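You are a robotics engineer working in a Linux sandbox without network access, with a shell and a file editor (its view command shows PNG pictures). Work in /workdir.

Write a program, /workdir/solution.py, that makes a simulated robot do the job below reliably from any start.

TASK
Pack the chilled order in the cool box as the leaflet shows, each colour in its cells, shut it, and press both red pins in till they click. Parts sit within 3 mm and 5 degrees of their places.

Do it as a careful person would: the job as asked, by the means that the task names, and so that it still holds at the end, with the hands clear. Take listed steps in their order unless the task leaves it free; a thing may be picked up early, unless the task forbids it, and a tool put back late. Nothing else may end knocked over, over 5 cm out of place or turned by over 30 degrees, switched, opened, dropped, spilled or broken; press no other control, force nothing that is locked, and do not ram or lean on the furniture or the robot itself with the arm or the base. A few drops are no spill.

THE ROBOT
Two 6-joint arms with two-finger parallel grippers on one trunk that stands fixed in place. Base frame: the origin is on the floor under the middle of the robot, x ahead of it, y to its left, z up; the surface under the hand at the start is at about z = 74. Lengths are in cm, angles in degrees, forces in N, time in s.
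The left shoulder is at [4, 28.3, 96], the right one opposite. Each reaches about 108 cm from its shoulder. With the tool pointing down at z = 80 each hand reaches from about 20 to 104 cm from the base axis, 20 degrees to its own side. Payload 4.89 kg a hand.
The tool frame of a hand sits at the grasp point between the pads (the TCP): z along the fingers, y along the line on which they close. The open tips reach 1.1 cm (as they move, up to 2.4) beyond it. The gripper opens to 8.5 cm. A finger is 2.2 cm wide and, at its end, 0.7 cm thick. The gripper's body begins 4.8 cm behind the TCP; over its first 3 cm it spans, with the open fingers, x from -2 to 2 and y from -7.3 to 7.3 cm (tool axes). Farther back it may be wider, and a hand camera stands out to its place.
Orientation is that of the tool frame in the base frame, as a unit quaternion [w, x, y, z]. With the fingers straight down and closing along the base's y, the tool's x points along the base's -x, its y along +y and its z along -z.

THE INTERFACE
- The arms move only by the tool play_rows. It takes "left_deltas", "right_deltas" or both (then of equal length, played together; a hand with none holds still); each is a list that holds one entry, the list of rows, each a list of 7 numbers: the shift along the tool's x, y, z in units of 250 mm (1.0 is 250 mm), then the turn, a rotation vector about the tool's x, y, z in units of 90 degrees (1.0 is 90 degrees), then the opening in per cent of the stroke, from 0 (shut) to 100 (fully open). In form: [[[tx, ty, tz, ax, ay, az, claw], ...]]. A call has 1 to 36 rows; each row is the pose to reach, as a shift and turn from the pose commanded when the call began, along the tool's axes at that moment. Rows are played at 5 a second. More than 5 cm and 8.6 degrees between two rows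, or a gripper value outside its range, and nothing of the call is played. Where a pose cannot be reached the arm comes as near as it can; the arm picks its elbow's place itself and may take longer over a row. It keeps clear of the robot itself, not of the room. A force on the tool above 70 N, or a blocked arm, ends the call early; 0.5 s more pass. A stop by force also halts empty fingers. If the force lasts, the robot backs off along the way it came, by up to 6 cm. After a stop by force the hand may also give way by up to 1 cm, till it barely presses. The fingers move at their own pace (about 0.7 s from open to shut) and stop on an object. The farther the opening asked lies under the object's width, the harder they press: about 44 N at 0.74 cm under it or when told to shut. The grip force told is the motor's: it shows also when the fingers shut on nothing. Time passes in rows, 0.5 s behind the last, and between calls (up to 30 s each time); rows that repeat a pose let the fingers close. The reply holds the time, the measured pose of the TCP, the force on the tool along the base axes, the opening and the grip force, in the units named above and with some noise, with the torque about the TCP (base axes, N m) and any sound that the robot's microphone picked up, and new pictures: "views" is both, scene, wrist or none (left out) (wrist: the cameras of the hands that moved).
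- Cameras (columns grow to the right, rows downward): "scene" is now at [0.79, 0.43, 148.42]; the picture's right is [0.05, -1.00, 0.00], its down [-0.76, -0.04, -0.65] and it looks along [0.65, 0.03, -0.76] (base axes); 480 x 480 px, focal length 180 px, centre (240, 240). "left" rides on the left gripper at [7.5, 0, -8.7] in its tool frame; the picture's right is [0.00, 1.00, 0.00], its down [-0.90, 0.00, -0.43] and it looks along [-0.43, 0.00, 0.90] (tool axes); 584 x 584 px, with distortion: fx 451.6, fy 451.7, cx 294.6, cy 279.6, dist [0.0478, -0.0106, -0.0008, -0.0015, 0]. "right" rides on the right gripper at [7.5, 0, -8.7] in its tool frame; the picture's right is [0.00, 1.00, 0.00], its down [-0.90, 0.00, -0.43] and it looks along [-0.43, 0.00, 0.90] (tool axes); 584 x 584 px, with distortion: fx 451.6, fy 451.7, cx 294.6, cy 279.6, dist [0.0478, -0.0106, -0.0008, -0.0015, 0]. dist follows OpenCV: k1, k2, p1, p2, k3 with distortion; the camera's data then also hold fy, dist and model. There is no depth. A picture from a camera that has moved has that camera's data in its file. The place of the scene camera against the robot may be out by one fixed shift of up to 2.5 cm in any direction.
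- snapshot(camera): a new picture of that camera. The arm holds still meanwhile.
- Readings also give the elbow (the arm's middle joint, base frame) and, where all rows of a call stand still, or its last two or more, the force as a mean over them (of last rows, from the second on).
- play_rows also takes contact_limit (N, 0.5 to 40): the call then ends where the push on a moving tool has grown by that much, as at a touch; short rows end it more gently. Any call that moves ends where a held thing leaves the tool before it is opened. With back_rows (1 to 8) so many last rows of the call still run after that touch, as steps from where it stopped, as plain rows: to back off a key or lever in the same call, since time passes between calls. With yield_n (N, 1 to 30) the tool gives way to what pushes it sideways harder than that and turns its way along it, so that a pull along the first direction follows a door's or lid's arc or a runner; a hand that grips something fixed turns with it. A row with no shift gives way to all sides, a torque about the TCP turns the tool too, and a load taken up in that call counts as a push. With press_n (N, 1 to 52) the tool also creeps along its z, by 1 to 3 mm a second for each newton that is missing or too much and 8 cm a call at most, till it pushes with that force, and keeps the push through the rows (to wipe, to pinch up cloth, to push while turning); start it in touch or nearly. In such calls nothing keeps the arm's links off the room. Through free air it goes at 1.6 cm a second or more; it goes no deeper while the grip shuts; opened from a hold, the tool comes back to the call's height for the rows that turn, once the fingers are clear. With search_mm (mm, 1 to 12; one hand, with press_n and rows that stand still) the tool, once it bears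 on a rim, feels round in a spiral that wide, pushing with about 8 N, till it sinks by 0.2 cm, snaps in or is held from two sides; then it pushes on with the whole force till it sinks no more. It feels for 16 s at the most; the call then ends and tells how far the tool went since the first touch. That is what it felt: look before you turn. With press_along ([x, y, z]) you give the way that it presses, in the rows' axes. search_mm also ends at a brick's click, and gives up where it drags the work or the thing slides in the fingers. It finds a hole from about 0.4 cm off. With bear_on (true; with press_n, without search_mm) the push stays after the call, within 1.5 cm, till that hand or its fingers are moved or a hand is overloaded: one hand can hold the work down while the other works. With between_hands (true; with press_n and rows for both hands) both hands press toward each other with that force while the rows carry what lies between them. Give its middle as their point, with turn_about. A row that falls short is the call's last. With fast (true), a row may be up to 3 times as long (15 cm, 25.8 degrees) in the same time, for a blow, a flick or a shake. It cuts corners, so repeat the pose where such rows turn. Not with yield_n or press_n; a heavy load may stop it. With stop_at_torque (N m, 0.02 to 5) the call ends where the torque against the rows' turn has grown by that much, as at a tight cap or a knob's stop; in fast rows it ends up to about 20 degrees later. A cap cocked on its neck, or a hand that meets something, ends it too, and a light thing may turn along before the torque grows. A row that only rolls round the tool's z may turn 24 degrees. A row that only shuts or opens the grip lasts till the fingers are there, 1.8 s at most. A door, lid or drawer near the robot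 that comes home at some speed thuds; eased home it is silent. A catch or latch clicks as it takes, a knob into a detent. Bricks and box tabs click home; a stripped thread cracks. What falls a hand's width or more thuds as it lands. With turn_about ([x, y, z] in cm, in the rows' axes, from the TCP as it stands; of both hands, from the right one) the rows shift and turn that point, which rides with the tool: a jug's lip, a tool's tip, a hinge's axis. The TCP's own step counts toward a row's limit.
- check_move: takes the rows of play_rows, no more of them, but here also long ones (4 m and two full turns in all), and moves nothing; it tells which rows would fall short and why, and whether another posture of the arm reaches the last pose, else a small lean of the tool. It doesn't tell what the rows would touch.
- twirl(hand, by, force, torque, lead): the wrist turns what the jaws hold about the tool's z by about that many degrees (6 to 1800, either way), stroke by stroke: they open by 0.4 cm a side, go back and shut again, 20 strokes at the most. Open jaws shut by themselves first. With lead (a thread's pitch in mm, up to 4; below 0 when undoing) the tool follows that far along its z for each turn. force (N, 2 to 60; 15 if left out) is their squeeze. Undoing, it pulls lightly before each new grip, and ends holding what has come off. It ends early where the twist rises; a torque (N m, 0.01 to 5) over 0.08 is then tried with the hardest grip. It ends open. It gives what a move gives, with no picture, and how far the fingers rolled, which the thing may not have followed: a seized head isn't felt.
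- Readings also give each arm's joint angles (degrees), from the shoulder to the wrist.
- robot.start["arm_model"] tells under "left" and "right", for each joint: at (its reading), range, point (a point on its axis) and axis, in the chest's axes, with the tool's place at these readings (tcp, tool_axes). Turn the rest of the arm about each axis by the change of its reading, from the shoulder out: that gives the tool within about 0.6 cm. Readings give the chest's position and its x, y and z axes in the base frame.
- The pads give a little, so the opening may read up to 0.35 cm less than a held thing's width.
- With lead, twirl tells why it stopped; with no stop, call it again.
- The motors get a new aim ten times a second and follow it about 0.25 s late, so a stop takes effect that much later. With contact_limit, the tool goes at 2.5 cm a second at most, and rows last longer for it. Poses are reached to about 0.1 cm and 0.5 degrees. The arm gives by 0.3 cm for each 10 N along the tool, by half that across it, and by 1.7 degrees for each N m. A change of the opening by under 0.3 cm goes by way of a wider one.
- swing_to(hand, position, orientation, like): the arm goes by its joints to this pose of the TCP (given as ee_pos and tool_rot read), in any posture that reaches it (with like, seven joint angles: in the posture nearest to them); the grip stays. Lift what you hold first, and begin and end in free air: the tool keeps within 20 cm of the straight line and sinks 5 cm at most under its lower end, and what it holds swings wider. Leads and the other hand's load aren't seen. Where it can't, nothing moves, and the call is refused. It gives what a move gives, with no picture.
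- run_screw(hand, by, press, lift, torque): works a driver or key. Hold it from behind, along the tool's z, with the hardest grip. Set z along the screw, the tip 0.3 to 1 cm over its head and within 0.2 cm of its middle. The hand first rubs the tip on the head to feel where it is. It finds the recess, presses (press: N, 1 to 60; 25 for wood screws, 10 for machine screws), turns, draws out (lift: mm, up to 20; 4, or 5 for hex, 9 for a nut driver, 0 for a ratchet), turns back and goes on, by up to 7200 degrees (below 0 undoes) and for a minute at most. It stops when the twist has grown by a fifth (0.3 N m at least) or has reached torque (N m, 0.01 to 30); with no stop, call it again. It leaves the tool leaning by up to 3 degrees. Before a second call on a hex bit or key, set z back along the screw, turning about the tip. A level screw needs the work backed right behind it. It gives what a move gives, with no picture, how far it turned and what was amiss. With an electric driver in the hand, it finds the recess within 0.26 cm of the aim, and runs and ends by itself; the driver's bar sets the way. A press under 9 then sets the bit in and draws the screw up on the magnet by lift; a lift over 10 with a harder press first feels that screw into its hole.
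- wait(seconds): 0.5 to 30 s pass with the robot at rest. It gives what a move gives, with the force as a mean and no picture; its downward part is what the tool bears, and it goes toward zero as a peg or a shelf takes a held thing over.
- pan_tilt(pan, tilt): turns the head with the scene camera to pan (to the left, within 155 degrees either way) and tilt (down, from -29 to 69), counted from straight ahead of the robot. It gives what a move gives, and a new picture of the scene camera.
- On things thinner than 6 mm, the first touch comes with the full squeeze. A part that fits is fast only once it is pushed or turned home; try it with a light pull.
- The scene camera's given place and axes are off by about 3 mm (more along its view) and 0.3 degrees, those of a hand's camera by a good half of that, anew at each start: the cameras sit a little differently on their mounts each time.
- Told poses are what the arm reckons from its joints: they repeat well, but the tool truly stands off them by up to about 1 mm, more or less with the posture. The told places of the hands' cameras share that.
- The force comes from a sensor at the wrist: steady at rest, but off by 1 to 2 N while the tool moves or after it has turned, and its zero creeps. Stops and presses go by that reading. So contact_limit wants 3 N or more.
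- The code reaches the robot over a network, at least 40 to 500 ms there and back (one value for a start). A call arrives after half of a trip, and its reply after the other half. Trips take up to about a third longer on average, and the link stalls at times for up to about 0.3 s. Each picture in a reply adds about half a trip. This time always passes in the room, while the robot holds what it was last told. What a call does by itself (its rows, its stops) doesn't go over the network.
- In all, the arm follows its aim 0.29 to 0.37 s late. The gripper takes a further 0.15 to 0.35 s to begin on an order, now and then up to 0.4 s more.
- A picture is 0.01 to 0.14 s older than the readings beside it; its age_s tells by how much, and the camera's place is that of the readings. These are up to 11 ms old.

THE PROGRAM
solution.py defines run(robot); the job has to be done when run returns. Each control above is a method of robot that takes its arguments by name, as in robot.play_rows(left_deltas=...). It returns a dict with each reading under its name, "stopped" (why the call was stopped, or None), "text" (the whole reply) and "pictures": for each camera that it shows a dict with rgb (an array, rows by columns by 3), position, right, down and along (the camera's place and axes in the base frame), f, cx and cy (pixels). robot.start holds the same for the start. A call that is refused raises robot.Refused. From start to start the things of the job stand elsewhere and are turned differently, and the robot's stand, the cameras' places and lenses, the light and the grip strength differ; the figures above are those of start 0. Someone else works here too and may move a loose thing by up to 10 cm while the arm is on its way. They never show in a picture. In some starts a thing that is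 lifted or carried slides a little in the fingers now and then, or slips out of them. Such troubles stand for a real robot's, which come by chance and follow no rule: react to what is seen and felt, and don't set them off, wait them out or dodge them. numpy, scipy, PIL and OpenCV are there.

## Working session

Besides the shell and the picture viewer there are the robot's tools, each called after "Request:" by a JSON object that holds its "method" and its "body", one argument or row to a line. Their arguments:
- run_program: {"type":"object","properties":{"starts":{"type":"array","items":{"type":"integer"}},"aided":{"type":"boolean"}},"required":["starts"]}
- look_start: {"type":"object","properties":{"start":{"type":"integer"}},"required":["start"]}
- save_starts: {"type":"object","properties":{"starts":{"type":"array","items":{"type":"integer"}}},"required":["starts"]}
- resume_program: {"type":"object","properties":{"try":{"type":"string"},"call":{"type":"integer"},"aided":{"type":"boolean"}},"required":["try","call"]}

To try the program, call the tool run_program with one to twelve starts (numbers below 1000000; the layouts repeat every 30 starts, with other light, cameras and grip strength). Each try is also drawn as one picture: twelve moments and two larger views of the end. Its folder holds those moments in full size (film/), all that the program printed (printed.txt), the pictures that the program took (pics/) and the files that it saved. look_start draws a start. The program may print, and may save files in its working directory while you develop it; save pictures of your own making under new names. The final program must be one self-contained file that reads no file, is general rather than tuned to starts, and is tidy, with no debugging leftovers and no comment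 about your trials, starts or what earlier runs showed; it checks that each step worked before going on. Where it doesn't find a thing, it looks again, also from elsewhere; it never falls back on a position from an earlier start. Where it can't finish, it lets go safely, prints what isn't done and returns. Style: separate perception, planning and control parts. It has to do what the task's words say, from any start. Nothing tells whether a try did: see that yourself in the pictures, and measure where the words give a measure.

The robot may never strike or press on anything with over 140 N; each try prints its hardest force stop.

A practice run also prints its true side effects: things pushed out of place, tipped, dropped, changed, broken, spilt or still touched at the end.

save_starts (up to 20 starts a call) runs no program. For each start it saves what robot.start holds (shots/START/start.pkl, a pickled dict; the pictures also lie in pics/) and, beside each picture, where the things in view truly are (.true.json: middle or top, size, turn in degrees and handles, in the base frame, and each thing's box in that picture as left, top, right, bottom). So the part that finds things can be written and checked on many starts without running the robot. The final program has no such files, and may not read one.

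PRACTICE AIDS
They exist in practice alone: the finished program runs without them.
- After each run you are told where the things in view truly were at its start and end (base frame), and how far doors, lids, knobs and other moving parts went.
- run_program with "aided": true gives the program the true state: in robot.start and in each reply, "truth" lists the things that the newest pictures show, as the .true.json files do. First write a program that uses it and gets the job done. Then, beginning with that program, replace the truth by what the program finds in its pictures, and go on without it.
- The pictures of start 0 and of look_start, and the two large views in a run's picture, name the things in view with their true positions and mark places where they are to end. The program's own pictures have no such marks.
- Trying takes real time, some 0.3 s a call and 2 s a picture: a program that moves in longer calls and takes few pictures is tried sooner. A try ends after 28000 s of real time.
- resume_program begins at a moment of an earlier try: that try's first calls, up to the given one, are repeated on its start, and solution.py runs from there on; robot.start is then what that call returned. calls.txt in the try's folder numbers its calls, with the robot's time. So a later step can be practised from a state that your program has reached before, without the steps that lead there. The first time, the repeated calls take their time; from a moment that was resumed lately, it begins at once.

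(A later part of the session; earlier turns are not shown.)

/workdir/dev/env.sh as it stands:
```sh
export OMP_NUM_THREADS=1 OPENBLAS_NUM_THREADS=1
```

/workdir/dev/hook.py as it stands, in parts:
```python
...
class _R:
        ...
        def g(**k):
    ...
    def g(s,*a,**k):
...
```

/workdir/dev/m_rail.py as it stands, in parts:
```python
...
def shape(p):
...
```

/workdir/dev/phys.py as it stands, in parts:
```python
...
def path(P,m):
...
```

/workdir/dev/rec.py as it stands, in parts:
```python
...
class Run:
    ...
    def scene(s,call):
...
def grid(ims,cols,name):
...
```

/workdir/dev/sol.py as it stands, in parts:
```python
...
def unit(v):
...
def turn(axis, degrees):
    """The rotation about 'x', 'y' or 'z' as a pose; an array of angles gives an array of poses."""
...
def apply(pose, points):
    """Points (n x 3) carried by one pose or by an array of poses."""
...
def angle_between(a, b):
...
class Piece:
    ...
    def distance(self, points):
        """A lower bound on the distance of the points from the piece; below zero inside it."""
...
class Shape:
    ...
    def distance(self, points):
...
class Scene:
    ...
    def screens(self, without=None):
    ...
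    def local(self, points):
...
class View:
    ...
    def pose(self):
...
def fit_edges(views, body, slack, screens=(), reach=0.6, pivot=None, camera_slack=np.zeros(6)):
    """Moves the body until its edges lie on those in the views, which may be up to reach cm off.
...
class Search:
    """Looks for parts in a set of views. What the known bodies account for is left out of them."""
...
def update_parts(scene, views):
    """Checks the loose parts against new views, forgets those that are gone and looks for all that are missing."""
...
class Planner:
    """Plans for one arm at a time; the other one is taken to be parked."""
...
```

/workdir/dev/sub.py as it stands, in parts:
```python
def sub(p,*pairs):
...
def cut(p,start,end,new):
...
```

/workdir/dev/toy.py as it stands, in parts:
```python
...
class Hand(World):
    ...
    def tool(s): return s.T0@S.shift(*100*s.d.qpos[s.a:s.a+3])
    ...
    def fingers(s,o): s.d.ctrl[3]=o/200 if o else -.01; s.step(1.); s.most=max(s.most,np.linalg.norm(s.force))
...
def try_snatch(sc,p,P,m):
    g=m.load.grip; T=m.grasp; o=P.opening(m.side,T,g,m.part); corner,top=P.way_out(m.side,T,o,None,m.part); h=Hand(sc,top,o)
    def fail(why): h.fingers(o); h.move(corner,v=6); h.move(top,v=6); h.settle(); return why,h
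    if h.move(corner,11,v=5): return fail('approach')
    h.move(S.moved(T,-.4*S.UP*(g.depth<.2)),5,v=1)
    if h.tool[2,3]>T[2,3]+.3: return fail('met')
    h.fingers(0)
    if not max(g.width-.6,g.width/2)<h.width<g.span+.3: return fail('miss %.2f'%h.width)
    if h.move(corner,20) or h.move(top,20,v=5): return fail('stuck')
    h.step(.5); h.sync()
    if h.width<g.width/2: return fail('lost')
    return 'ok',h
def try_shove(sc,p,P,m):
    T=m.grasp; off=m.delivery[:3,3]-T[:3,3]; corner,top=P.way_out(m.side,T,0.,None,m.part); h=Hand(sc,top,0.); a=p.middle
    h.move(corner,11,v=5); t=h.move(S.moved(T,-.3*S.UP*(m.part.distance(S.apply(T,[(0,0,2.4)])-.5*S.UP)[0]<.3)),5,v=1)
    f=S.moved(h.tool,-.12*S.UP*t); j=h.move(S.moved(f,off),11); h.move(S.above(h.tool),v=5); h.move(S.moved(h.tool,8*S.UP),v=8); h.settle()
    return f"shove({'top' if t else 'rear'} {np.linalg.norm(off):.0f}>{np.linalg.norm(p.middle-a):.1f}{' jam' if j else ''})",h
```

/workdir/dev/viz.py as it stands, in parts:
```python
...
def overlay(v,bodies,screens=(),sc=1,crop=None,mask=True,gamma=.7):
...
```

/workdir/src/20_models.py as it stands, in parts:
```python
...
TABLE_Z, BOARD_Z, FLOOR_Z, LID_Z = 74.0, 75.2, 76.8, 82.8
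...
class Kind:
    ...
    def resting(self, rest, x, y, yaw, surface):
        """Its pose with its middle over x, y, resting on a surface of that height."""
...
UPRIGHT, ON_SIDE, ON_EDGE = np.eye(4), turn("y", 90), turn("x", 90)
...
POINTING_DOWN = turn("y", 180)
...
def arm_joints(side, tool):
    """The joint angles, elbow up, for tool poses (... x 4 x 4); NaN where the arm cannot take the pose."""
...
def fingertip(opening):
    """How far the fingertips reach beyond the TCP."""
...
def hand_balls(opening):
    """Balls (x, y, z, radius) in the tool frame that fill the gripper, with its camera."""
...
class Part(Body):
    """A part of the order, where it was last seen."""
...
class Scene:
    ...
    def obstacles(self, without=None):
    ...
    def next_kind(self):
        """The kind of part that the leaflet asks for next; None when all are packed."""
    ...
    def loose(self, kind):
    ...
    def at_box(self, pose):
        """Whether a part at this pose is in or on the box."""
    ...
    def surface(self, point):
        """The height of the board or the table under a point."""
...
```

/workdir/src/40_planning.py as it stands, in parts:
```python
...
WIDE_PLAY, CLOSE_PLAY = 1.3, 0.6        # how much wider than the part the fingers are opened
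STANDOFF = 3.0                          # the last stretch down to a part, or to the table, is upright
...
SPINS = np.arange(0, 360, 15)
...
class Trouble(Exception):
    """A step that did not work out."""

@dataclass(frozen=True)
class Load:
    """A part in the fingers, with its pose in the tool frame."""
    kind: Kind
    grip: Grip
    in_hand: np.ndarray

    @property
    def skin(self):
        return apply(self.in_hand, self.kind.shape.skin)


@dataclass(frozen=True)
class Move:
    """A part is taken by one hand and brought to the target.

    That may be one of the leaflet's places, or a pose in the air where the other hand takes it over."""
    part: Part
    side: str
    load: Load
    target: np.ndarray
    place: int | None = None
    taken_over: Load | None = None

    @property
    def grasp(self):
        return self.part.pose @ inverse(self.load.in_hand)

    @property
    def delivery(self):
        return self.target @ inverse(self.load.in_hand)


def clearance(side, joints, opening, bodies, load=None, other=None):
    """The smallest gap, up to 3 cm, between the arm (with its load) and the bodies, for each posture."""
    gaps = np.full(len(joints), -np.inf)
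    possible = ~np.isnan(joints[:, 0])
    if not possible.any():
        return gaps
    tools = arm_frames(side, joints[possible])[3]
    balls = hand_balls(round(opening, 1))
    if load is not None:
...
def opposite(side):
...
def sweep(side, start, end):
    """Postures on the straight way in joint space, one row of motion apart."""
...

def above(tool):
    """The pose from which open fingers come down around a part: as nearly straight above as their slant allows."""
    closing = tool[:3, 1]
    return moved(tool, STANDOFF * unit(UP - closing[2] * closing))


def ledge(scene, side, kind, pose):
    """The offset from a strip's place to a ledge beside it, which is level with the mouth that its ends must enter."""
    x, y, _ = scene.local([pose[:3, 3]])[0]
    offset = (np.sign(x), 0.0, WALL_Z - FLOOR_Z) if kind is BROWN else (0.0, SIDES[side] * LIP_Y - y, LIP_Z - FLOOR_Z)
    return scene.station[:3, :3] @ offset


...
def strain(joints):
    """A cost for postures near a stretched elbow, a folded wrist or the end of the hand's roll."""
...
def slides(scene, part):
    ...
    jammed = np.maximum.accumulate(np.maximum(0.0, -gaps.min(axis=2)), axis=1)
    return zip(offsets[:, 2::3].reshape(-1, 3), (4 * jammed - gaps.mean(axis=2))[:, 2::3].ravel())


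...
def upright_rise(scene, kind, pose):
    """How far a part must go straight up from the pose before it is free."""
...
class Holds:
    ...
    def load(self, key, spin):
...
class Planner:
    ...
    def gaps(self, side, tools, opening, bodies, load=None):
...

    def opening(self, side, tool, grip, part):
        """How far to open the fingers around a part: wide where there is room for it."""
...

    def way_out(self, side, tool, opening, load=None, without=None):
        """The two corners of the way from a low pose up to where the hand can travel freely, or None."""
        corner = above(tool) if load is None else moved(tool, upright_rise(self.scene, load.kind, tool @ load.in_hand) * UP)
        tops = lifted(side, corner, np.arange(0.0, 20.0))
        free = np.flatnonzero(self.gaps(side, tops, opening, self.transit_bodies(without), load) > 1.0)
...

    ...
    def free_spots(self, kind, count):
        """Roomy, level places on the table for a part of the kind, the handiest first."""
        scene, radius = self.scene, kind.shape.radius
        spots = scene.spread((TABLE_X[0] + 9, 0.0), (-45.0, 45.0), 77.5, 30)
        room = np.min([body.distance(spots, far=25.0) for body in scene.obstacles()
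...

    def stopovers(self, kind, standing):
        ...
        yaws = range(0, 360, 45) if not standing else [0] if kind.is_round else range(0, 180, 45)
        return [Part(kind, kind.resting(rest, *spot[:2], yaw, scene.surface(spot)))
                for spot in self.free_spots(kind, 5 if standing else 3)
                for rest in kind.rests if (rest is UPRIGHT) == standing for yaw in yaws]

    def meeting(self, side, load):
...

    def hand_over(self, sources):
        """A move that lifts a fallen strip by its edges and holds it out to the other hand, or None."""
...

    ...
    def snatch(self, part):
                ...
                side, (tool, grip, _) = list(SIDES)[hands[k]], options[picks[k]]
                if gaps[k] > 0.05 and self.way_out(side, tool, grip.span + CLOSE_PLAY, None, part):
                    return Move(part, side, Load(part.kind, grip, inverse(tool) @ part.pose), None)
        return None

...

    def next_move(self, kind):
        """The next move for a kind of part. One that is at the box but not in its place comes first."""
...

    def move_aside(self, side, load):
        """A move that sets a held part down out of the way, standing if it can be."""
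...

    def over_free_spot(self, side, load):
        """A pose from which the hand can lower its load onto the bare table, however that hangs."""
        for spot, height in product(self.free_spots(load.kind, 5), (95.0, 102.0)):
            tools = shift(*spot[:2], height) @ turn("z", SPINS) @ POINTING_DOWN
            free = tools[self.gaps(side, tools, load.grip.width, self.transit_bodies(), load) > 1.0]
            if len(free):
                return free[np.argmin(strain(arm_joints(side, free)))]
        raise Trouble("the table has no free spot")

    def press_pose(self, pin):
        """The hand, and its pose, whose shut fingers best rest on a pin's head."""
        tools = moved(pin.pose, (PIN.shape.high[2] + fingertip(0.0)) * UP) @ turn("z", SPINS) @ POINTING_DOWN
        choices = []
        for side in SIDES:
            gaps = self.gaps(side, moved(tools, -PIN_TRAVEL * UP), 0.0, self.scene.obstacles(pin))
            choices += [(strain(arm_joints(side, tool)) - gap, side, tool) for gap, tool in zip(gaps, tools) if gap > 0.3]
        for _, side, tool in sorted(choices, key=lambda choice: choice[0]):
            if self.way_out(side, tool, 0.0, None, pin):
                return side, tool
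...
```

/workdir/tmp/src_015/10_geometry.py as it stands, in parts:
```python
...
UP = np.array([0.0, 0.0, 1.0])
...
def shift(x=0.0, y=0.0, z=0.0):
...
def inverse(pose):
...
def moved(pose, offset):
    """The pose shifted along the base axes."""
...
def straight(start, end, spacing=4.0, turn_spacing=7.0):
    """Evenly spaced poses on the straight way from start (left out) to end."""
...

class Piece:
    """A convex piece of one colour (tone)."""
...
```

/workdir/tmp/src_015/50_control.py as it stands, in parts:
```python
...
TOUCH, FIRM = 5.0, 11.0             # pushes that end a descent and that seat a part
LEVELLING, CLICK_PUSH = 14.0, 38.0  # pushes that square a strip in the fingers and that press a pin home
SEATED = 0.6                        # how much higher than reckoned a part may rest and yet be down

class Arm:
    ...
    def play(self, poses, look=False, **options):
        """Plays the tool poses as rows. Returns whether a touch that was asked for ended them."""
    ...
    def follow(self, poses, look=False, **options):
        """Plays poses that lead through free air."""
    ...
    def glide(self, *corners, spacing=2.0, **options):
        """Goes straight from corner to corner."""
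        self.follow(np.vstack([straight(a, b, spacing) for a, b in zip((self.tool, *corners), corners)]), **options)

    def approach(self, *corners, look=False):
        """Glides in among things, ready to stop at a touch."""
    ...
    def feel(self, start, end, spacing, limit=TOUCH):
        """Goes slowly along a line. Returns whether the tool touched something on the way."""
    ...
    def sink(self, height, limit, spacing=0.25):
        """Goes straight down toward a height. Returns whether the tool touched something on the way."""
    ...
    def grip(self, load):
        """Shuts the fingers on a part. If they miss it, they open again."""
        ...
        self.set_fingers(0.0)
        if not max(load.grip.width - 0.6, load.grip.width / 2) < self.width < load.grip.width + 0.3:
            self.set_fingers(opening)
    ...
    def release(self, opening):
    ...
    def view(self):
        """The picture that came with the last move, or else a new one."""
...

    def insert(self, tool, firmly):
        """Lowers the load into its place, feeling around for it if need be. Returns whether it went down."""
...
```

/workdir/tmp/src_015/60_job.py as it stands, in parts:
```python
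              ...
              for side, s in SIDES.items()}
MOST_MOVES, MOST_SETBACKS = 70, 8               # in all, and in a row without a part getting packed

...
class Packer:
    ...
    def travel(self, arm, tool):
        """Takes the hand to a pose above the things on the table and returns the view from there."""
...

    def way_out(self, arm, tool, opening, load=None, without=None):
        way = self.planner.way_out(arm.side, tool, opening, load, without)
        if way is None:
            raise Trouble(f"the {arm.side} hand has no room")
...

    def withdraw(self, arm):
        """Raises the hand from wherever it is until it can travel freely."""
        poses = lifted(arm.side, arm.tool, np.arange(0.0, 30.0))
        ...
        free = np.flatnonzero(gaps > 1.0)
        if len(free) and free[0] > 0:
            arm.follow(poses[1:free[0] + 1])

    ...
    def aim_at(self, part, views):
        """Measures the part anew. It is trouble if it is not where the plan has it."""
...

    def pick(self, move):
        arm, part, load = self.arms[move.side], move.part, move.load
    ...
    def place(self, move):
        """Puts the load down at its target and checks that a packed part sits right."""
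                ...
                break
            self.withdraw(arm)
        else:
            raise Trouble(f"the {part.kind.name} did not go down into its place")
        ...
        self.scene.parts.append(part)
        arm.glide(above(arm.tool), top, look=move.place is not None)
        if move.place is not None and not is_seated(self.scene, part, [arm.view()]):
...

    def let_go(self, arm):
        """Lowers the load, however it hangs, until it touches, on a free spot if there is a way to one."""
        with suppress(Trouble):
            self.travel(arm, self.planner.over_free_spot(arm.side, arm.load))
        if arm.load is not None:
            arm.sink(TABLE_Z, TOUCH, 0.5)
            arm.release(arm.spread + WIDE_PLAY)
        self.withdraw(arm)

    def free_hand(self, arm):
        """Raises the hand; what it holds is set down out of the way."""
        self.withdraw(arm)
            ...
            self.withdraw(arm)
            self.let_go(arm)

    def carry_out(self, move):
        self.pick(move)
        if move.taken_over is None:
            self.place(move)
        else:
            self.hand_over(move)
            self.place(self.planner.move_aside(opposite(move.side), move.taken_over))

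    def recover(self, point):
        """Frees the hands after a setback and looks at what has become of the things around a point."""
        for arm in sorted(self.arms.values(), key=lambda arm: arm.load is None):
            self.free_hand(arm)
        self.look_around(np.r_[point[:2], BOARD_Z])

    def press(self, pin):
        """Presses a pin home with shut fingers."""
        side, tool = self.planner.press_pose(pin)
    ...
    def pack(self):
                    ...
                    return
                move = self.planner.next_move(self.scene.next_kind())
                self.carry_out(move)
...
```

View /tmp/cases.png

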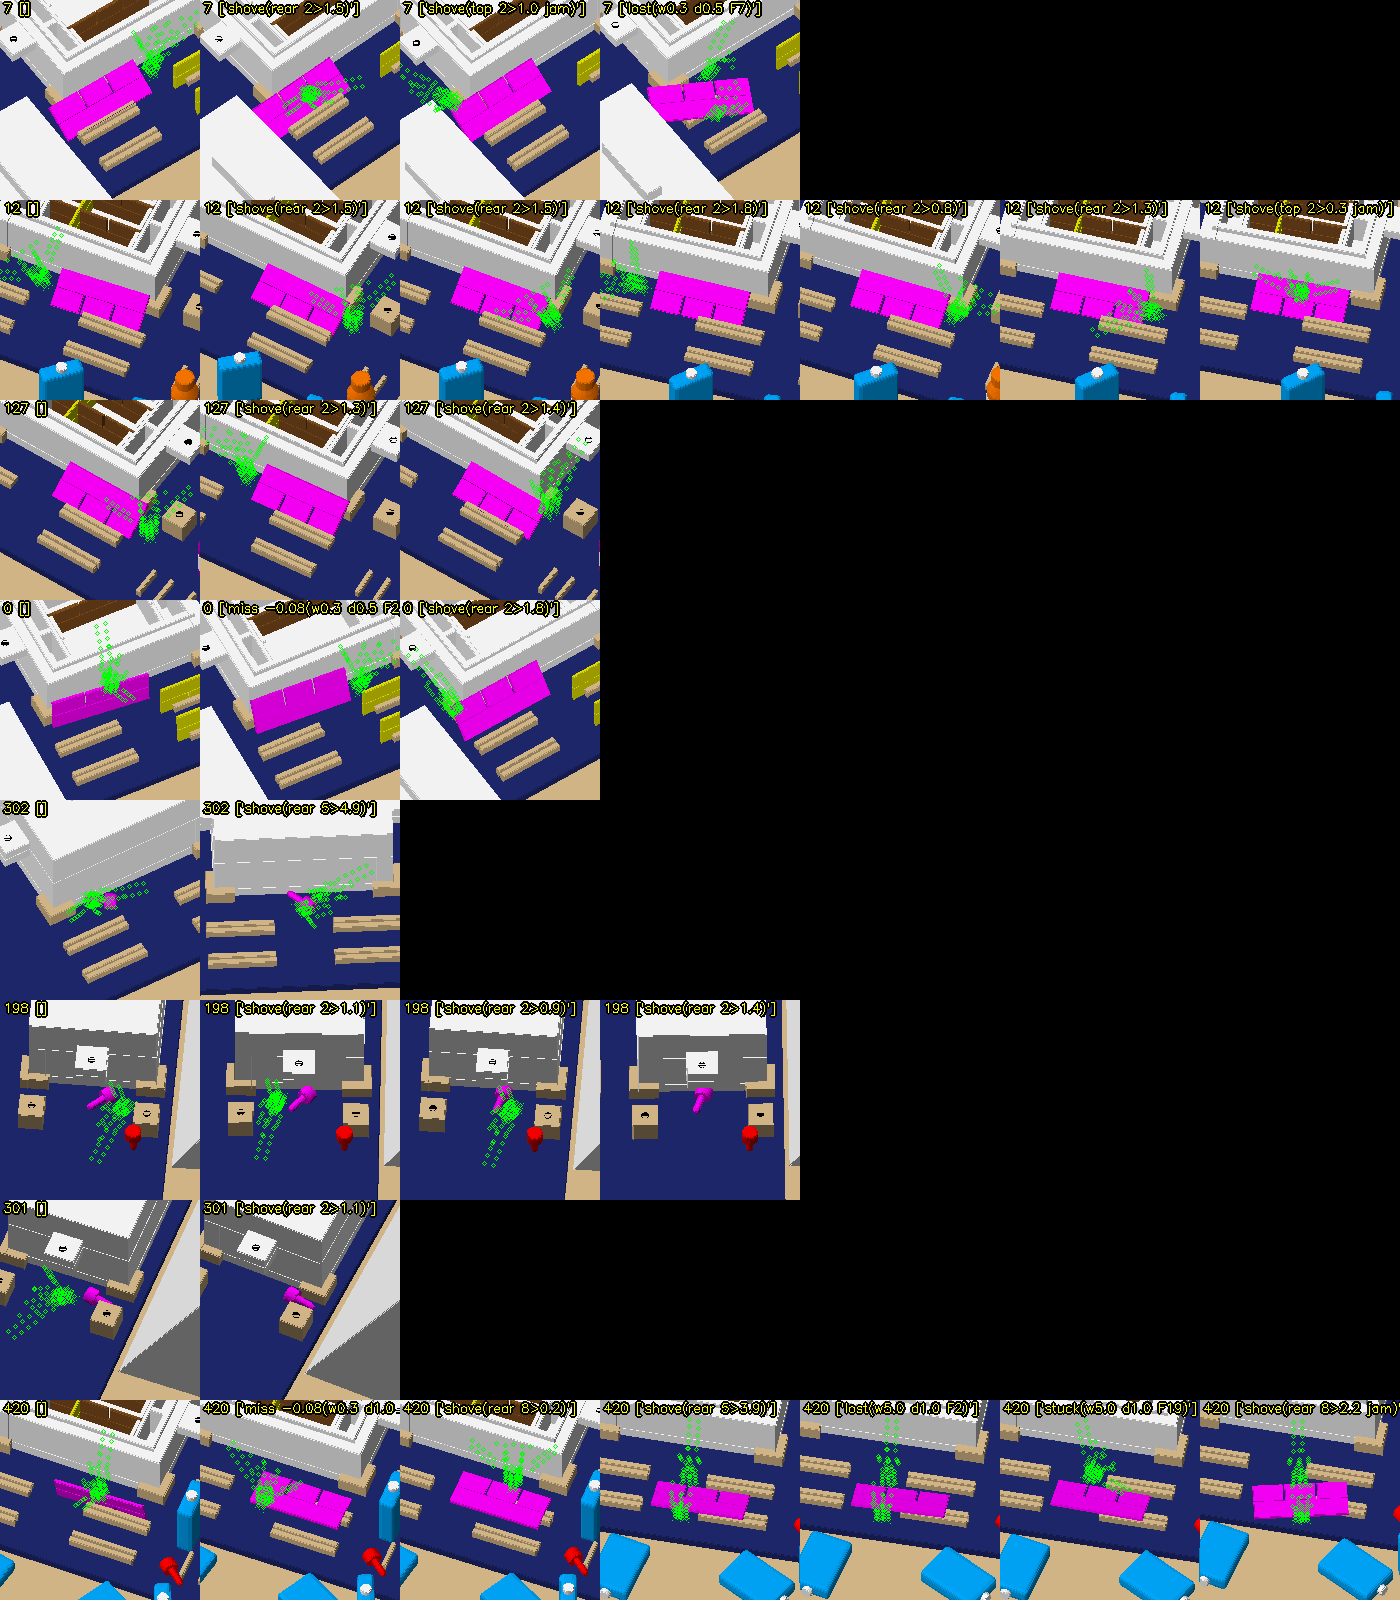

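```bash
cd /workdir && cat > /tmp/e1.py <<'E'
import sys; sys.path.insert(0,'dev')
from sub import *
sub('src/40_planning.py',
('''    return zip(offsets[:, 2::3].reshape(-1, 3), (4 * jammed - gaps.mean(axis=2))[:, 2::3].ravel())''',
 '''    return zip(offsets[:, 4::4].reshape(-1, 3), (2 * jammed - gaps.mean(axis=2))[:, 4::4].ravel())'''),
('''    def way_out(self, side, tool, opening, load=None, without=None):
        """The two corners of the way from a low pose up to where the hand can travel freely, or None."""
        corner = above(tool) if load is None else moved(tool, upright_rise(self.scene, load.kind, tool @ load.in_hand) * UP)
''','''    def way_out(self, side, tool, opening, load=None, without=None, lengthwise=False):
        """The two corners of the way from a low pose up to where the hand can travel freely, or None."""
        if load is None:
            corner = tool @ shift(z=-2 * STANDOFF) if lengthwise else above(tool)
        else:
            corner = moved(tool, upright_rise(self.scene, load.kind, tool @ load.in_hand) * UP)
'''),
('''    taken_over: Load | None = None
''','''    taken_over: Load | None = None
    lengthwise: bool = False    # whether the fingers come and go along their own length instead of from above
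'''),
('''                if gaps[k] > 0.05 and self.way_out(side, tool, grip.span + CLOSE_PLAY, None, part):
                    return Move(part, side, Load(part.kind, grip, inverse(tool) @ part.pose), None)
''','''                load = Load(part.kind, grip, inverse(tool) @ part.pose)
                for lengthwise in (False, True) if gaps[k] > 0.05 else ():
                    way = self.way_out(side, tool, grip.span + CLOSE_PLAY, None, part, lengthwise)
                    if way:
                        passing = self.gaps(side, path(tool, *way, spacing=0.7), grip.width, bodies, load)
                        if passing.min() > min(passing[0], 0.0) - 0.3:
                            return Move(part, side, load, None, lengthwise=lengthwise)
'''))
sub('src/10_geometry.py',('''class Piece:''','''def path(*corners, spacing):
    """Poses that lead straight from corner to corner; the first one is left out."""
    return np.vstack([straight(a, b, spacing) for a, b in zip(corners, corners[1:])])


class Piece:'''))
sub('src/50_control.py',("np.vstack([straight(a, b, spacing) for a, b in zip((self.tool, *corners), corners)])","path(self.tool, *corners, spacing=spacing)"))
sub('dev/toy.py',("corner,top=P.way_out(m.side,T,o,None,m.part); h=","corner,top=P.way_out(m.side,T,o,None,m.part,m.lengthwise) or P.way_out(m.side,T,(o:=g.span+.6),None,m.part,m.lengthwise); h="))
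E
python3 /tmp/e1.py; python3 build.py hook; cd dev; . ./env.sh; time (timeout 570 python3 t_toy.py 0 > /tmp/t0.txt 2>&1 & timeout 570 python3 t_toy.py 1 > /tmp/t1.txt 2>&1; wait); cat /tmp/t0.txt /tmp/t1.txt | sort -k2,3 -s | grep -v -E '^[0-9]+ [a-z ]+ [a-z-]+ ok'; cat /tmp/t0.txt /tmp/t1.txt | wc -l
```

```text
340 beet juice out-askew shove(rear 4>0.2 jam) shove(rear 4>0.1 jam) shove(rear 4>0.2 jam) shove(rear 4>1.1 jam) shove(rear 4>3.6) shove(rear 4>3.7) NONE t28
0 brown strip out-askew miss -0.08(w0.3 d0.5 F2) shove(rear 4>3.8) NONE t26
3 brown strip out-askew miss -0.08(w0.3 d1.0 F1) ok(w5.0 d1.0 F1) t4
7 brown strip out-askew NONE t8
157 brown strip out-askew shove(top 8>3.1) met(w5.0 d1.0 F5) met(w5.0 d1.0 F5) shove(top 8>5.4) ok(w5.0 d1.0 F1) t34
205 brown strip out-askew miss -0.08(w0.3 d1.0 F2) ok(w5.0 d1.0 F1) t5
207 brown strip out-askew miss -0.08(w0.3 d1.0 F1) ok(w5.0 d0.5 F1) t5
305 brown strip box-askew shove(rear 4>1.1 jam) ok(w5.0 d0.5 F0) t11
360 brown strip out-askew shove(rear 8>7.4) shove(rear 4>0.1) lost(w5.0 d0.18 F26) ok(w0.3 d0.5 F3) t30
407 brown strip out-askew shove(rear 8>7.8) shove(rear 4>0.7 jam) shove(rear 4>0.1 jam) shove(rear 4>3.8) shove(rear 4>3.4) shove(top 4>0.3 jam) shove(rear 4>3.4) t90
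458 brown strip out-askew lost(w0.3 d0.5 F3) shove(rear 8>1.8 jam) shove(rear 4>2.0 jam) miss 2.41(w5.0 d1.0 F34) shove(rear 4>3.4) shove(rear 8>7.4) shove(rear 8>0.3 jam) t67
1 brown strip out-askew shove(rear 4>4.0) shove(top 4>0.0 jam) shove(rear 4>0.3 jam) shove(rear 4>0.0 jam) shove(rear 4>0.0 jam) shove(rear 4>0.0 jam) ok(w0.3 d0.5 F9) t53
257 brown strip out-askew miss -0.08(w0.3 d1.0 F2) ok(w5.0 d1.0 F1) t6
312 brown strip box-askew miss -0.08(w0.3 d0.5 F2) ok(w5.0 d1.0 F5) t4
359 brown strip box-askew shove(top 4>1.0 jam) ok(w5.0 d1.0 F1) t9
408 brown strip box-askew shove(rear 4>1.3 jam) ok(w5.0 d1.0 F8) t12
556 brown strip out-askew shove(rear 4>4.0) shove(rear 4>3.8) shove(top 4>4.1) shove(rear 8>4.5 jam) lost(w5.0 d0.18 F8) shove(top 4>4.1) shove(rear 4>0.1) t67
141 carrot juice out-lie met(w3.5 d1.1 F5) ok(w3.5 d0.6 F4) t2
201 pin out-askew NONE t4
304 pin out-askew shove(rear 8>7.8) ok(w2.0 d0.6 F1) t8
300 pin out-lie shove(rear 4>2.9) NONE t18
302 pin out-lie shove(rear 4>3.9) ok(w2.0 d0.6 F2) t11
198 pin out-lie shove(rear 4>1.2) NONE t16
202 pin out-lie NONE t5
301 pin out-lie NONE t7
118 yellow strip out-askew miss -0.08(w0.3 d1.0 F2) met(w5.0 d1.0 F5) shove(top 8>1.3) ok(w0.3 d0.18 F6) t15
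127 yellow strip out-askew shove(rear 4>3.7) shove(rear 4>2.0 jam) shove(rear 4>4.0) shove(rear 4>3.3) shove(rear 4>2.0 jam) shove(top 8>0.0) shove(rear 4>0.0 jam) t114
166 yellow strip box-askew miss -0.08(w0.3 d1.0 F1) ok(w5.0 d1.0 F1) t4
170 yellow strip out-askew miss -0.08(w0.3 d1.0 F2) ok(w5.0 d1.0 F1) t5
220 yellow strip out-askew stuck(w5.0 d0.5 F21) lost(w5.0 d1.0 F1) shove(rear 8>7.8) ok(w5.0 d0.5 F2) t19
368 yellow strip out-askew miss -0.08(w0.3 d1.0 F1) ok(w0.3 d0.18 F6) t6
420 yellow strip out-askew miss -0.08(w0.3 d1.0 F2) shove(rear 8>0.2) shove(rear 8>5.1) ok(w5.0 d1.0 F1) t27
12 yellow strip out-askew shove(rear 4>3.4) shove(rear 4>3.4) shove(rear 4>3.3) shove(top 8>0.0) shove(rear 4>1.4 jam) shove(rear 4>1.2 jam) shove(rear 4>1.3) t100
217 yellow strip out-askew miss -0.08(w0.3 d1.0 F2) ok(w5.0 d0.5 F1) t4
319 yellow strip out-askew miss -0.08(w0.3 d0.5 F2) ok(w5.0 d1.0 F1) t5
128
real	9m43.314s
user	15m56.350s
sys	0m18.737s
```

```bash
cd /workdir && cat > /tmp/e1.py <<'E'
import sys; sys.path.insert(0,'dev')
from sub import *
P='src/40_planning.py'
cut(P,'@dataclass(frozen=True)\nclass Move:','def clearance(','''@dataclass(frozen=True)
class Move:
    """A part is taken by one hand and brought to the target.

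    That may be one of the leaflet's places, a stopover, or a pose in the air where the other hand takes it over.
    With no target the part is just laid out in the open; with no grip the shut fingers slide it to the target."""
    part: Part
    side: str
    load: Load
    target: np.ndarray | None
    place: int | None = None
    taken_over: Load | None = None
    lengthwise: bool = False    # whether the fingers come and go along their own length instead of from above

    @property
    def grasp(self):
        return self.part.pose @ inverse(self.load.in_hand)

    @property
    def delivery(self):
        return self.grasp if self.target is None else self.target @ inverse(self.load.in_hand)


''')
cut(P,'def above(','def ledge(','''def standoff(tool, lengthwise=False):
    """The pose from which open fingers close in on a part: as nearly straight above as their slant allows."""
    closing = tool[:3, 1]
    return tool @ shift(z=-2 * STANDOFF) if lengthwise else moved(tool, STANDOFF * unit(UP - closing[2] * closing))


''')
cut(P,'    def opening(','    def way_out(','''    def opening(self, side, tool, grip, part, lengthwise=False):
        """How far to open the fingers around a part: wide where there is room for it."""
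        wide = grip.span + WIDE_PLAY
        roomy = (not self.scene.at_box(part.pose) and self.way_out(side, tool, wide, None, part, lengthwise)
                 and self.gaps(side, tool[None], wide, self.scene.obstacles(part))[0] > 0.1)
        return wide if roomy else grip.span + CLOSE_PLAY

''')
sub(P,("corner = tool @ shift(z=-2 * STANDOFF) if lengthwise else above(tool)","corner = standoff(tool, lengthwise)"),
("passing.min() > min(passing[0], 0.0) - 0.3","passing.min() > min(passing[0], 0.0) - 0.6"),
("scene, radius = self.scene, kind.shape.radius\n","scene, radius = self.scene, min(kind.shape.radius, 12.0)\n"),
('''        return [Part(kind, kind.resting(rest, *spot[:2], yaw, scene.surface(spot)))
                for spot in self.free_spots(kind, 5 if standing else 3)
                for rest in kind.rests if (rest is UPRIGHT) == standing for yaw in yaws]
''','''        poses = [kind.resting(rest, *spot[:2], yaw, scene.surface(spot))
                 for spot in self.free_spots(kind, 5 if standing else 3)
                 for rest in kind.rests if (rest is UPRIGHT) == standing for yaw in yaws]
        return [Part(kind, pose) for pose in poses
                if all(body.distance(apply(pose, kind.shape.skin) + 0.3 * UP).min() > 0.1 for body in scene.obstacles())]
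'''))
cut(P,'    def next_move(','    def move_aside(','''    def next_move(self, kind, setbacks=0):
        """The next move for a kind of part. One that is at the box but not in its place comes first.

        After setbacks with a fallen part, the rougher ways of getting at it take their turn."""
        parts = self.scene.loose(kind)
        if not parts:
            raise Trouble(f"the {kind.name} is not to be found")
        parts = [part for part in parts if self.scene.at_box(part.pose)] or parts
        fallen = [part for part in parts if part.is_fallen]
        ways = [(self.onward_move, parts), (self.clearing_move, parts), *product((self.snatch, self.shove), parts)]
        if setbacks > 2 and fallen == parts:
            ways[:0] = product([(self.shove,), (), (), (self.snatch,)][setbacks % 4], fallen)
        for way, subject in ways:
            move = way(subject)
            if move:
                return move
        raise Trouble(f"no hand can get at the {kind.name}")

''')
cut(P,'    def over_free_spot(','    def press_pose(','''    def over_free_spot(self, side, load):
        """A pose from which the hand can lower its load onto a free spot, turned so that it comes to lie flat."""
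        opening, bodies = load.grip.span + WIDE_PLAY, self.scene.obstacles()
        tools = np.vstack([turn("z", SPINS) @ turn("x", roll) @ turn("y", lean) @ POINTING_DOWN
                           for roll, lean in product((-20, 0, 20), range(-60, 61, 10))])
        balls = np.vstack([hand_balls(round(opening, 1)), np.pad(load.skin, ((0, 0), (0, 1)))])
        lowest = np.min(apply(tools, balls[:, :3])[..., 2] - balls[:, 3], axis=1)
        middles = apply(tools @ load.in_hand, [load.kind.shape.middle])[:, 0]
        for spot in self.free_spots(load.kind, 5):
            tools[:, :3, 3] = np.c_[spot[:2] - middles[:, :2], self.scene.surface(spot) + 0.3 - lowest]
            cost = middles[:, 2] - lowest + angle_between(tools[:, :3, 2], -UP) / 250 + strain(arm_joints(side, tools)) / 2
            for k in np.argsort(cost)[:np.isfinite(cost).sum()]:
                way = straight(tools[k], moved(tools[k], 16.0 * UP), 1.0)
                if self.gaps(side, np.array([tools[k], *way]), opening, bodies, load).min() > 0.1:
                    return way[-1]
        raise Trouble("the table has no free spot")

''')
sub('src/20_models.py',('''    @property
    def is_askew(self):''','''    @property
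    def is_fallen(self):
        return self.tilt > 5.0

    @property
    def is_askew(self):'''))
sub('src/50_control.py',
('''SEATED = 0.6 ''','''STUCK = 20.0                        # the pull at which a fallen part counts as caught
SEATED = 0.6 '''),
("< self.width < load.grip.width + 0.3:","< self.width < load.grip.span + 0.3:"),
('''    def insert(''','''    def sweep(self, offset, bearing):
        """Goes sideways as far as nothing resists firmly, bearing lightly on what is under the fingertips if asked to."""
        start = moved(self.tool, -0.12 * bearing * UP)
        self.play(straight(start, moved(start, offset), 0.5), contact_limit=FIRM)

    def insert('''))
J='src/60_job.py'
cut(J,'    def pick(','    def hand_over(','''    def reach_for(self, move):
        """Brings the fingers to just short of a part, measuring it on the way. Returns the corners of the way back."""
        arm, part = self.arms[move.side], move.part
        _, top = self.way_out(arm, move.grasp, arm.opening, None, part, move.lengthwise)
        views = [self.travel(arm, top)]
        self.aim_at(part, views)
        arm.approach(standoff(move.grasp, move.lengthwise), look=True)
        self.aim_at(part, views + [arm.view()])
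        return standoff(move.grasp, move.lengthwise), top

    def pick(self, move):
        arm, part, load = self.arms[move.side], move.part, move.load
        opening = arm.opening = self.planner.opening(arm.side, move.grasp, load.grip, part, move.lengthwise)
        corner, top = self.reach_for(move)
        way = (corner, top) if move.target is None else self.way_out(arm, move.grasp, load.grip.width, load, part)
        if load.grip.depth < 0.2:       # so shallow a grip needs the fingertips right on the ground
            arm.feel(corner, moved(move.grasp, -0.4 * UP), 0.2)
        else:
            arm.feel(corner, move.grasp, 0.5)
        if arm.tool[2, 3] > move.grasp[2, 3] + 0.3:
            arm.glide(corner)
            raise Trouble(f"the fingers met something on the way to the {part.kind.name}")
        arm.grip(load)
        self.scene.parts.remove(part)
        if not part.is_fallen:
            arm.glide(*way, spacing=1.2)
        elif arm.play(path(arm.tool, *way, spacing=1.0), contact_limit=STUCK):
            arm.release(opening)
            raise Trouble(f"the {part.kind.name} is caught")

    def shove(self, move):
        """Slides a part with shut fingers."""
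        arm, offset = self.arms[move.side], move.target[:3, 3] - move.part.pose[:3, 3]
        arm.opening = 0.0
        corner, _ = self.reach_for(move)
        on_top = move.part.distance(apply(move.grasp, [(0.0, 0.0, fingertip(0.0))]) - 0.5 * UP)[0] < 0.3
        arm.sweep(offset, arm.feel(corner, moved(move.grasp, -0.4 * on_top * UP), 0.2))
        self.scene.parts.remove(move.part)
        arm.glide(standoff(arm.tool))

''')
cut(J,'    def let_go(','    def free_hand(','''    def let_go(self, arm):
        """Lowers the load, however it hangs, until it touches, on a free spot if there is a way to one."""
        with suppress(Trouble):
            self.withdraw(arm, extra=4)
            self.travel(arm, self.planner.over_free_spot(arm.side, arm.load))
        if arm.load is not None:
            arm.sink(TABLE_Z, TOUCH, 0.5)
            arm.release(arm.load.grip.span + WIDE_PLAY)
        self.withdraw(arm)

''')
cut(J,'    def carry_out(','    def recover(','''    def carry_out(self, move):
        arm = self.arms[move.side]
        if move.load.grip is None:
            self.shove(move)
            raise Trouble(f"the {move.part.kind.name} had to be slid into the open")
        self.pick(move)
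        if move.target is None:
            self.let_go(arm)
            raise Trouble(f"the {move.part.kind.name} had to be laid out anew")
        if move.taken_over is None:
            self.place(move)
        else:
            self.hand_over(move)
            self.place(self.planner.move_aside(opposite(move.side), move.taken_over))

''')
sub(J,('''    def way_out(self, arm, tool, opening, load=None, without=None):
        way = self.planner.way_out(arm.side, tool, opening, load, without)
''','''    def way_out(self, arm, tool, opening, load=None, without=None, lengthwise=False):
        way = self.planner.way_out(arm.side, tool, opening, load, without, lengthwise)
'''),
('''    def withdraw(self, arm):
        """Raises the hand from wherever it is until it can travel freely."""''','''    def withdraw(self, arm, extra=0):
        """Raises the hand from wherever it is until it can travel freely, and by so many cm more."""'''),
('''        if len(free) and free[0] > 0:
            arm.follow(poses[1:free[0] + 1])''','''        if len(free) and len(rest := poses[1:free[0] + 1 + extra]):
            arm.follow(rest)'''),
("arm.glide(above(arm.tool), top,","arm.glide(standoff(arm.tool), top,"),
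('''            self.withdraw(arm)
            self.let_go(arm)''','''            self.let_go(arm)'''),
("self.planner.next_move(self.scene.next_kind())","self.planner.next_move(self.scene.next_kind(), setbacks)"),
("MOST_MOVES, MOST_SETBACKS = 70, 8 ","MOST_MOVES, MOST_SETBACKS = 90, 16"))
sub('dev/toy.py',("S.above(","S.standoff("),("o=P.opening(m.side,T,g,m.part);","o=P.opening(m.side,T,g,m.part,m.lengthwise);"))
E
python3 /tmp/e1.py; grep -n "above(" src/*.py; python3 build.py hook; cd dev; . ./env.sh; cat > /tmp/a.py <<'E'
import sys; sys.path.insert(0,'/workdir/dev')
from rec import *
r=Run('015_start19'); print([(c,v['by'][-3:]) for c,v in r.views.items() if 40<c<80])
E
python3 /tmp/a.py; sed -n 1,200p ../runs/015_start19/log.txt | grep -v '   \.' | cut -c1-220 | sed -n 1,50p
```

```text
[(48, ['g', 'place', 'view']), (49, ['pick', 'travel', 'view']), (50, ['g', 'pick', 'view']), (55, ['look', 'travel', 'view']), (56, ['look', 'travel', 'view']), (57, ['look', 'travel', 'view']), (58, ['look', 'travel', 'view']), (59, ['look', 'travel', 'view']), (60, ['look', 'travel', 'view']), (61, ['look', 'travel', 'view']), (62, ['look', 'travel', 'view']), (63, ['look', 'travel', 'view']), (64, ['look', 'travel', 'view']), (65, ['look', 'travel', 'view']), (67, ['look', 'travel', 'view']), (68, ['look', 'travel', 'view']), (69, ['look', 'travel', 'view']), (70, ['look', 'travel', 'view']), (71, ['look', 'travel', 'view']), (72, ['look', 'travel', 'view']), (73, ['look', 'travel', 'view']), (74, ['look', 'travel', 'view']), (76, ['look', 'travel', 'view']), (77, ['look', 'travel', 'view']), (78, ['look', 'travel', 'view']), (79, ['look', 'travel', 'view'])]
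[24 86] update 21 views 7.1s missing [] gone [] new []
[24 86] pick brown strip right at[-18.97   8.51  77.66] tilt0 grip0 slant0/0 -> 1 [-2.1  0.  76.8]
[25 98]    measure_part q0.96 d(0.02 -0.06 -0.01|0.1 0.0 0.2)
[26 101]    measure_part q0.93 d(-0.01 0.02 0.00|0.1 -0.1 -0.0)
[29 109] TROUBLE pick the brown strip slipped out of the fingers
[29 109] recover [-18.96   8.42  91.67]
[32 117] update 3 views 1.4s missing [] gone [] new [('brown strip', array([-21.53,   8.44,  75.41]), 90)]
[32 117] pick brown strip right at[-13.98   8.53  77.68] tilt0 grip0 slant0/0 -> 1 [-2.1  0.  76.8]
[33 124]    measure_part q0.93 d(0.00 -0.09 -0.01|0.1 -0.1 0.1)
[34 128]    measure_part q0.91 d(0.01 0.01 -0.01|0.2 -0.1 0.0)
[37 136] place w0.26
[38 138]    load foot [ 0.02 -0.    0.03] angle 0.2
[38 138]    measure_landmark q0.92 d(-0.00 -0.03 -0.04|0.0 0.0 0.0)
[39 140] thread to [77.22  7.07 82.34] [-1.   -0.    4.95]
[48 169]    is_seated q0.97 d(0.05 -0.10 0.04|0.8 -0.2 -0.1)
[48 169] pick brown strip right at[-21.53   8.44  75.41] tilt90 grip3 slant0/45 -> None [-24.34  -7.08 114.99]
[49 173]    measure_part q0.72 d(-0.03 0.05 0.00|0.0 0.0 2.2)
[50 178]    measure_part q0.48 d(-0.14 0.00 0.05|0.1 -0.1 0.3)
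[53 188] TROUBLE pick the fingers did not close on the brown strip
[53 188] recover [-22.75  14.76  77.63]
[57 200] update 3 views 0.2s missing ['brown strip'] gone [('brown strip', array([-21.69,   8.5 ,  75.46]))] new []
[65 224] update 11 views 0.5s missing ['brown strip'] gone [] new []
[74 250] update 19 views 0.7s missing ['brown strip'] gone [] new []
[83 278] update 27 views 0.8s missing ['brown strip'] gone [] new []
[92 304] update 35 views 1.0s missing ['brown strip'] gone [] new []
[92 304] TROUBLE next_move the brown strip is not to be found
[92 304] recover [ 0. -0.  0.]
[95 313] update 3 views 0.2s missing ['brown strip'] gone [] new []
[104 340] update 11 views 0.5s missing ['brown strip'] gone [] new []
[113 366] update 19 views 0.7s missing ['brown strip'] gone [] new []
[122 393] update 27 views 3.8s missing ['brown strip'] gone [] new []
[131 423] update 35 views 4.2s missing ['brown strip'] gone [] new []
[131 423] TROUBLE next_move the brown strip is not to be found
[131 423] recover [ 0. -0.  0.]
[134 437] update 3 views 0.2s missing ['brown strip'] gone [] new []
[143 464] update 11 views 0.5s missing ['brown strip'] gone [] new []
[152 492] update 19 views 0.7s missing ['brown strip'] gone [] new []
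[161 520] update 27 views 0.9s missing ['brown strip'] gone [] new []
[170 547] update 35 views 1.1s missing ['brown strip'] gone [] new []
[170 547] TROUBLE next_move the brown strip is not to be found
[170 547] recover [ 0. -0.  0.]
[173 558] update 3 views 0.2s missing ['brown strip'] gone [] new []
[182 586] update 11 views 0.5s missing ['brown strip'] gone [] new []
[191 612] update 19 views 0.7s missing ['brown strip'] gone [] new []
[200 639] update 27 views 0.8s missing ['brown strip'] gone [] new []
[209 666] update 35 views 1.1s missing ['brown strip'] gone [] new []
[209 666] TROUBLE next_move the brown strip is not to be found
[209 666] recover [ 0. -0.  0.]
[212 676] update 3 views 0.2s missing ['brown strip'] gone [] new []
[221 702] update 11 views 2.3s missing [] gone [] new [('brown strip', array([-4.78, -6.09, 75.34]), 90)]
```

```bash
cd /workdir/dev; . ./env.sh; cat > /tmp/a.py <<'E'
import sys; sys.path.insert(0,'/workdir/dev')
from rec import *; import time
r=Run('015_start19'); ims=[]
sc=r.scene(49); p=sc.loose(S.BROWN)[0]
for calls in ([30,31,32],[49],[49,50]):
    V=[r.view(c) for c in calls]
    for slack,reach in (((0.3, 0.3, 0.08, 0.5, 0.5, 5.0),.6),(S.PROPPED_SLACK,.6),(S.PROPPED_SLACK,1.2)):
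        pose,q=S.fit_edges(V,p,slack,sc.screens(p),reach); Q=S.Part(p.kind,pose); print(calls,reach,'q%.2f'%q,sc.local([Q.middle])[0],Q.tilt)
    ims+=[overlay(v,[p],sc.screens(p),crop=330) for v in V[-3 if len(V)==3 else -1:]]
sc=r.scene(55); sc.parts=[q for q in sc.parts if not(q.kind is S.BROWN and not q.packed)]; V=[r.view(c) for c in (55,56,57)]; t=time.time(); S.update_parts(sc,V); print([(q.middle,q.tilt) for q in sc.loose(S.BROWN)],time.time()-t)
if sc.loose(S.BROWN): 
    ims+=[overlay(v,sc.loose(S.BROWN),sc.screens(),crop=330) for v in V]; m=S.Planner(sc).next_move(S.BROWN); print(m.side,m.load.grip,m.target,m.grasp)
grid(ims,4,'x')
E
python3 /tmp/a.py
```

```text
[30, 31, 32] 0.6 q0.60 [-21.63   8.5   75.39] 90.3336962160639
[30, 31, 32] 0.6 q0.88 [-21.68   8.48  75.85] 109.43494923019833
[30, 31, 32] 1.2 q0.88 [-21.69   8.48  75.87] 109.99078683088761
[49] 0.6 q0.72 [-21.55   8.5   75.41] 90.05338452294356
[49] 0.6 q0.73 [-21.54   8.5   75.4 ] 86.0063770925035
[49] 1.2 q0.73 [-21.54   8.5   75.4 ] 86.0063770925035
[49, 50] 0.6 q0.63 [-21.53   8.48  75.43] 90.10777619936796
[49, 50] 0.6 q0.71 [-21.59   8.49  75.73] 102.88290872660836
[49, 50] 1.2 q0.66 [-21.56   8.49  75.52] 93.80153567816741
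[(array([53.62, 15.65, 74.18]), np.float64(90.15660579454858))] 0.531287670135498
left None [[ 0.01  0.    1.   43.12]
 [ 1.   -0.   -0.01 15.78]
 [-0.    1.   -0.   74.19]
 [ 0.    0.    0.    1.  ]] [[-1.    0.01  0.   54.24]
 [ 0.01  1.   -0.   15.65]
 [-0.    0.   -1.   76.82]
 [ 0.    0.    0.    1.  ]]
```

View /tmp/x.png

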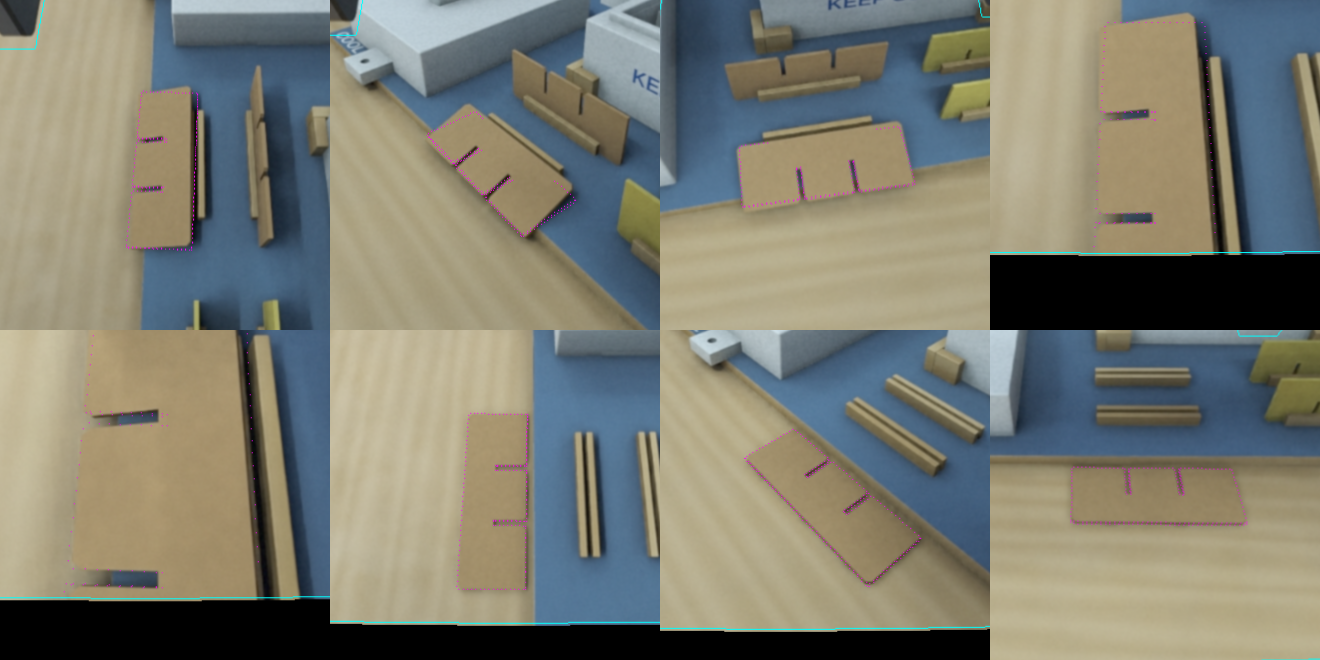

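```bash
cd /workdir/dev; . ./env.sh; cat > /tmp/a.py <<'E'
import sys; sys.path.insert(0,'/workdir/dev')
from rec import *; import time
r=Run('015_start19'); ims=[]
_j=S.Search.judge
def j(s,kind,rivals,slack):
    o=_j(s,kind,rivals,slack); print('  judge',len(rivals),slack[3],'q%.2f s%.2f'%(o.confirmed,o.score),o.pose is not None and (S.Part(kind,o.pose).middle,S.Part(kind,o.pose).tilt)); return o
S.Search.judge=j
sc=r.scene(30); V=[r.view(c) for c in (30,31,32)]; t=time.time(); S.update_parts(sc,V); print([(q.middle,q.tilt) for q in sc.loose(S.BROWN)],time.time()-t)
E
python3 /tmp/a.py
```

```text
  judge 1 0.3 q0.00 s0.00 False
  judge 1 0.3 q0.00 s0.00 False
  judge 6 0.3 q0.64 s2.09 (array([57.71, 15.6 , 75.36]), np.float64(90.08907677454044))
  judge 15 10.0 q0.90 s3.84 (array([57.64, 15.56, 75.88]), np.float64(111.02620494319366))
[(array([65.36, 15.62, 77.7 ]), np.float64(0.06714399684283702)), (array([57.64, 15.56, 75.88]), np.float64(111.02620494319366))] 1.5827348232269287
```

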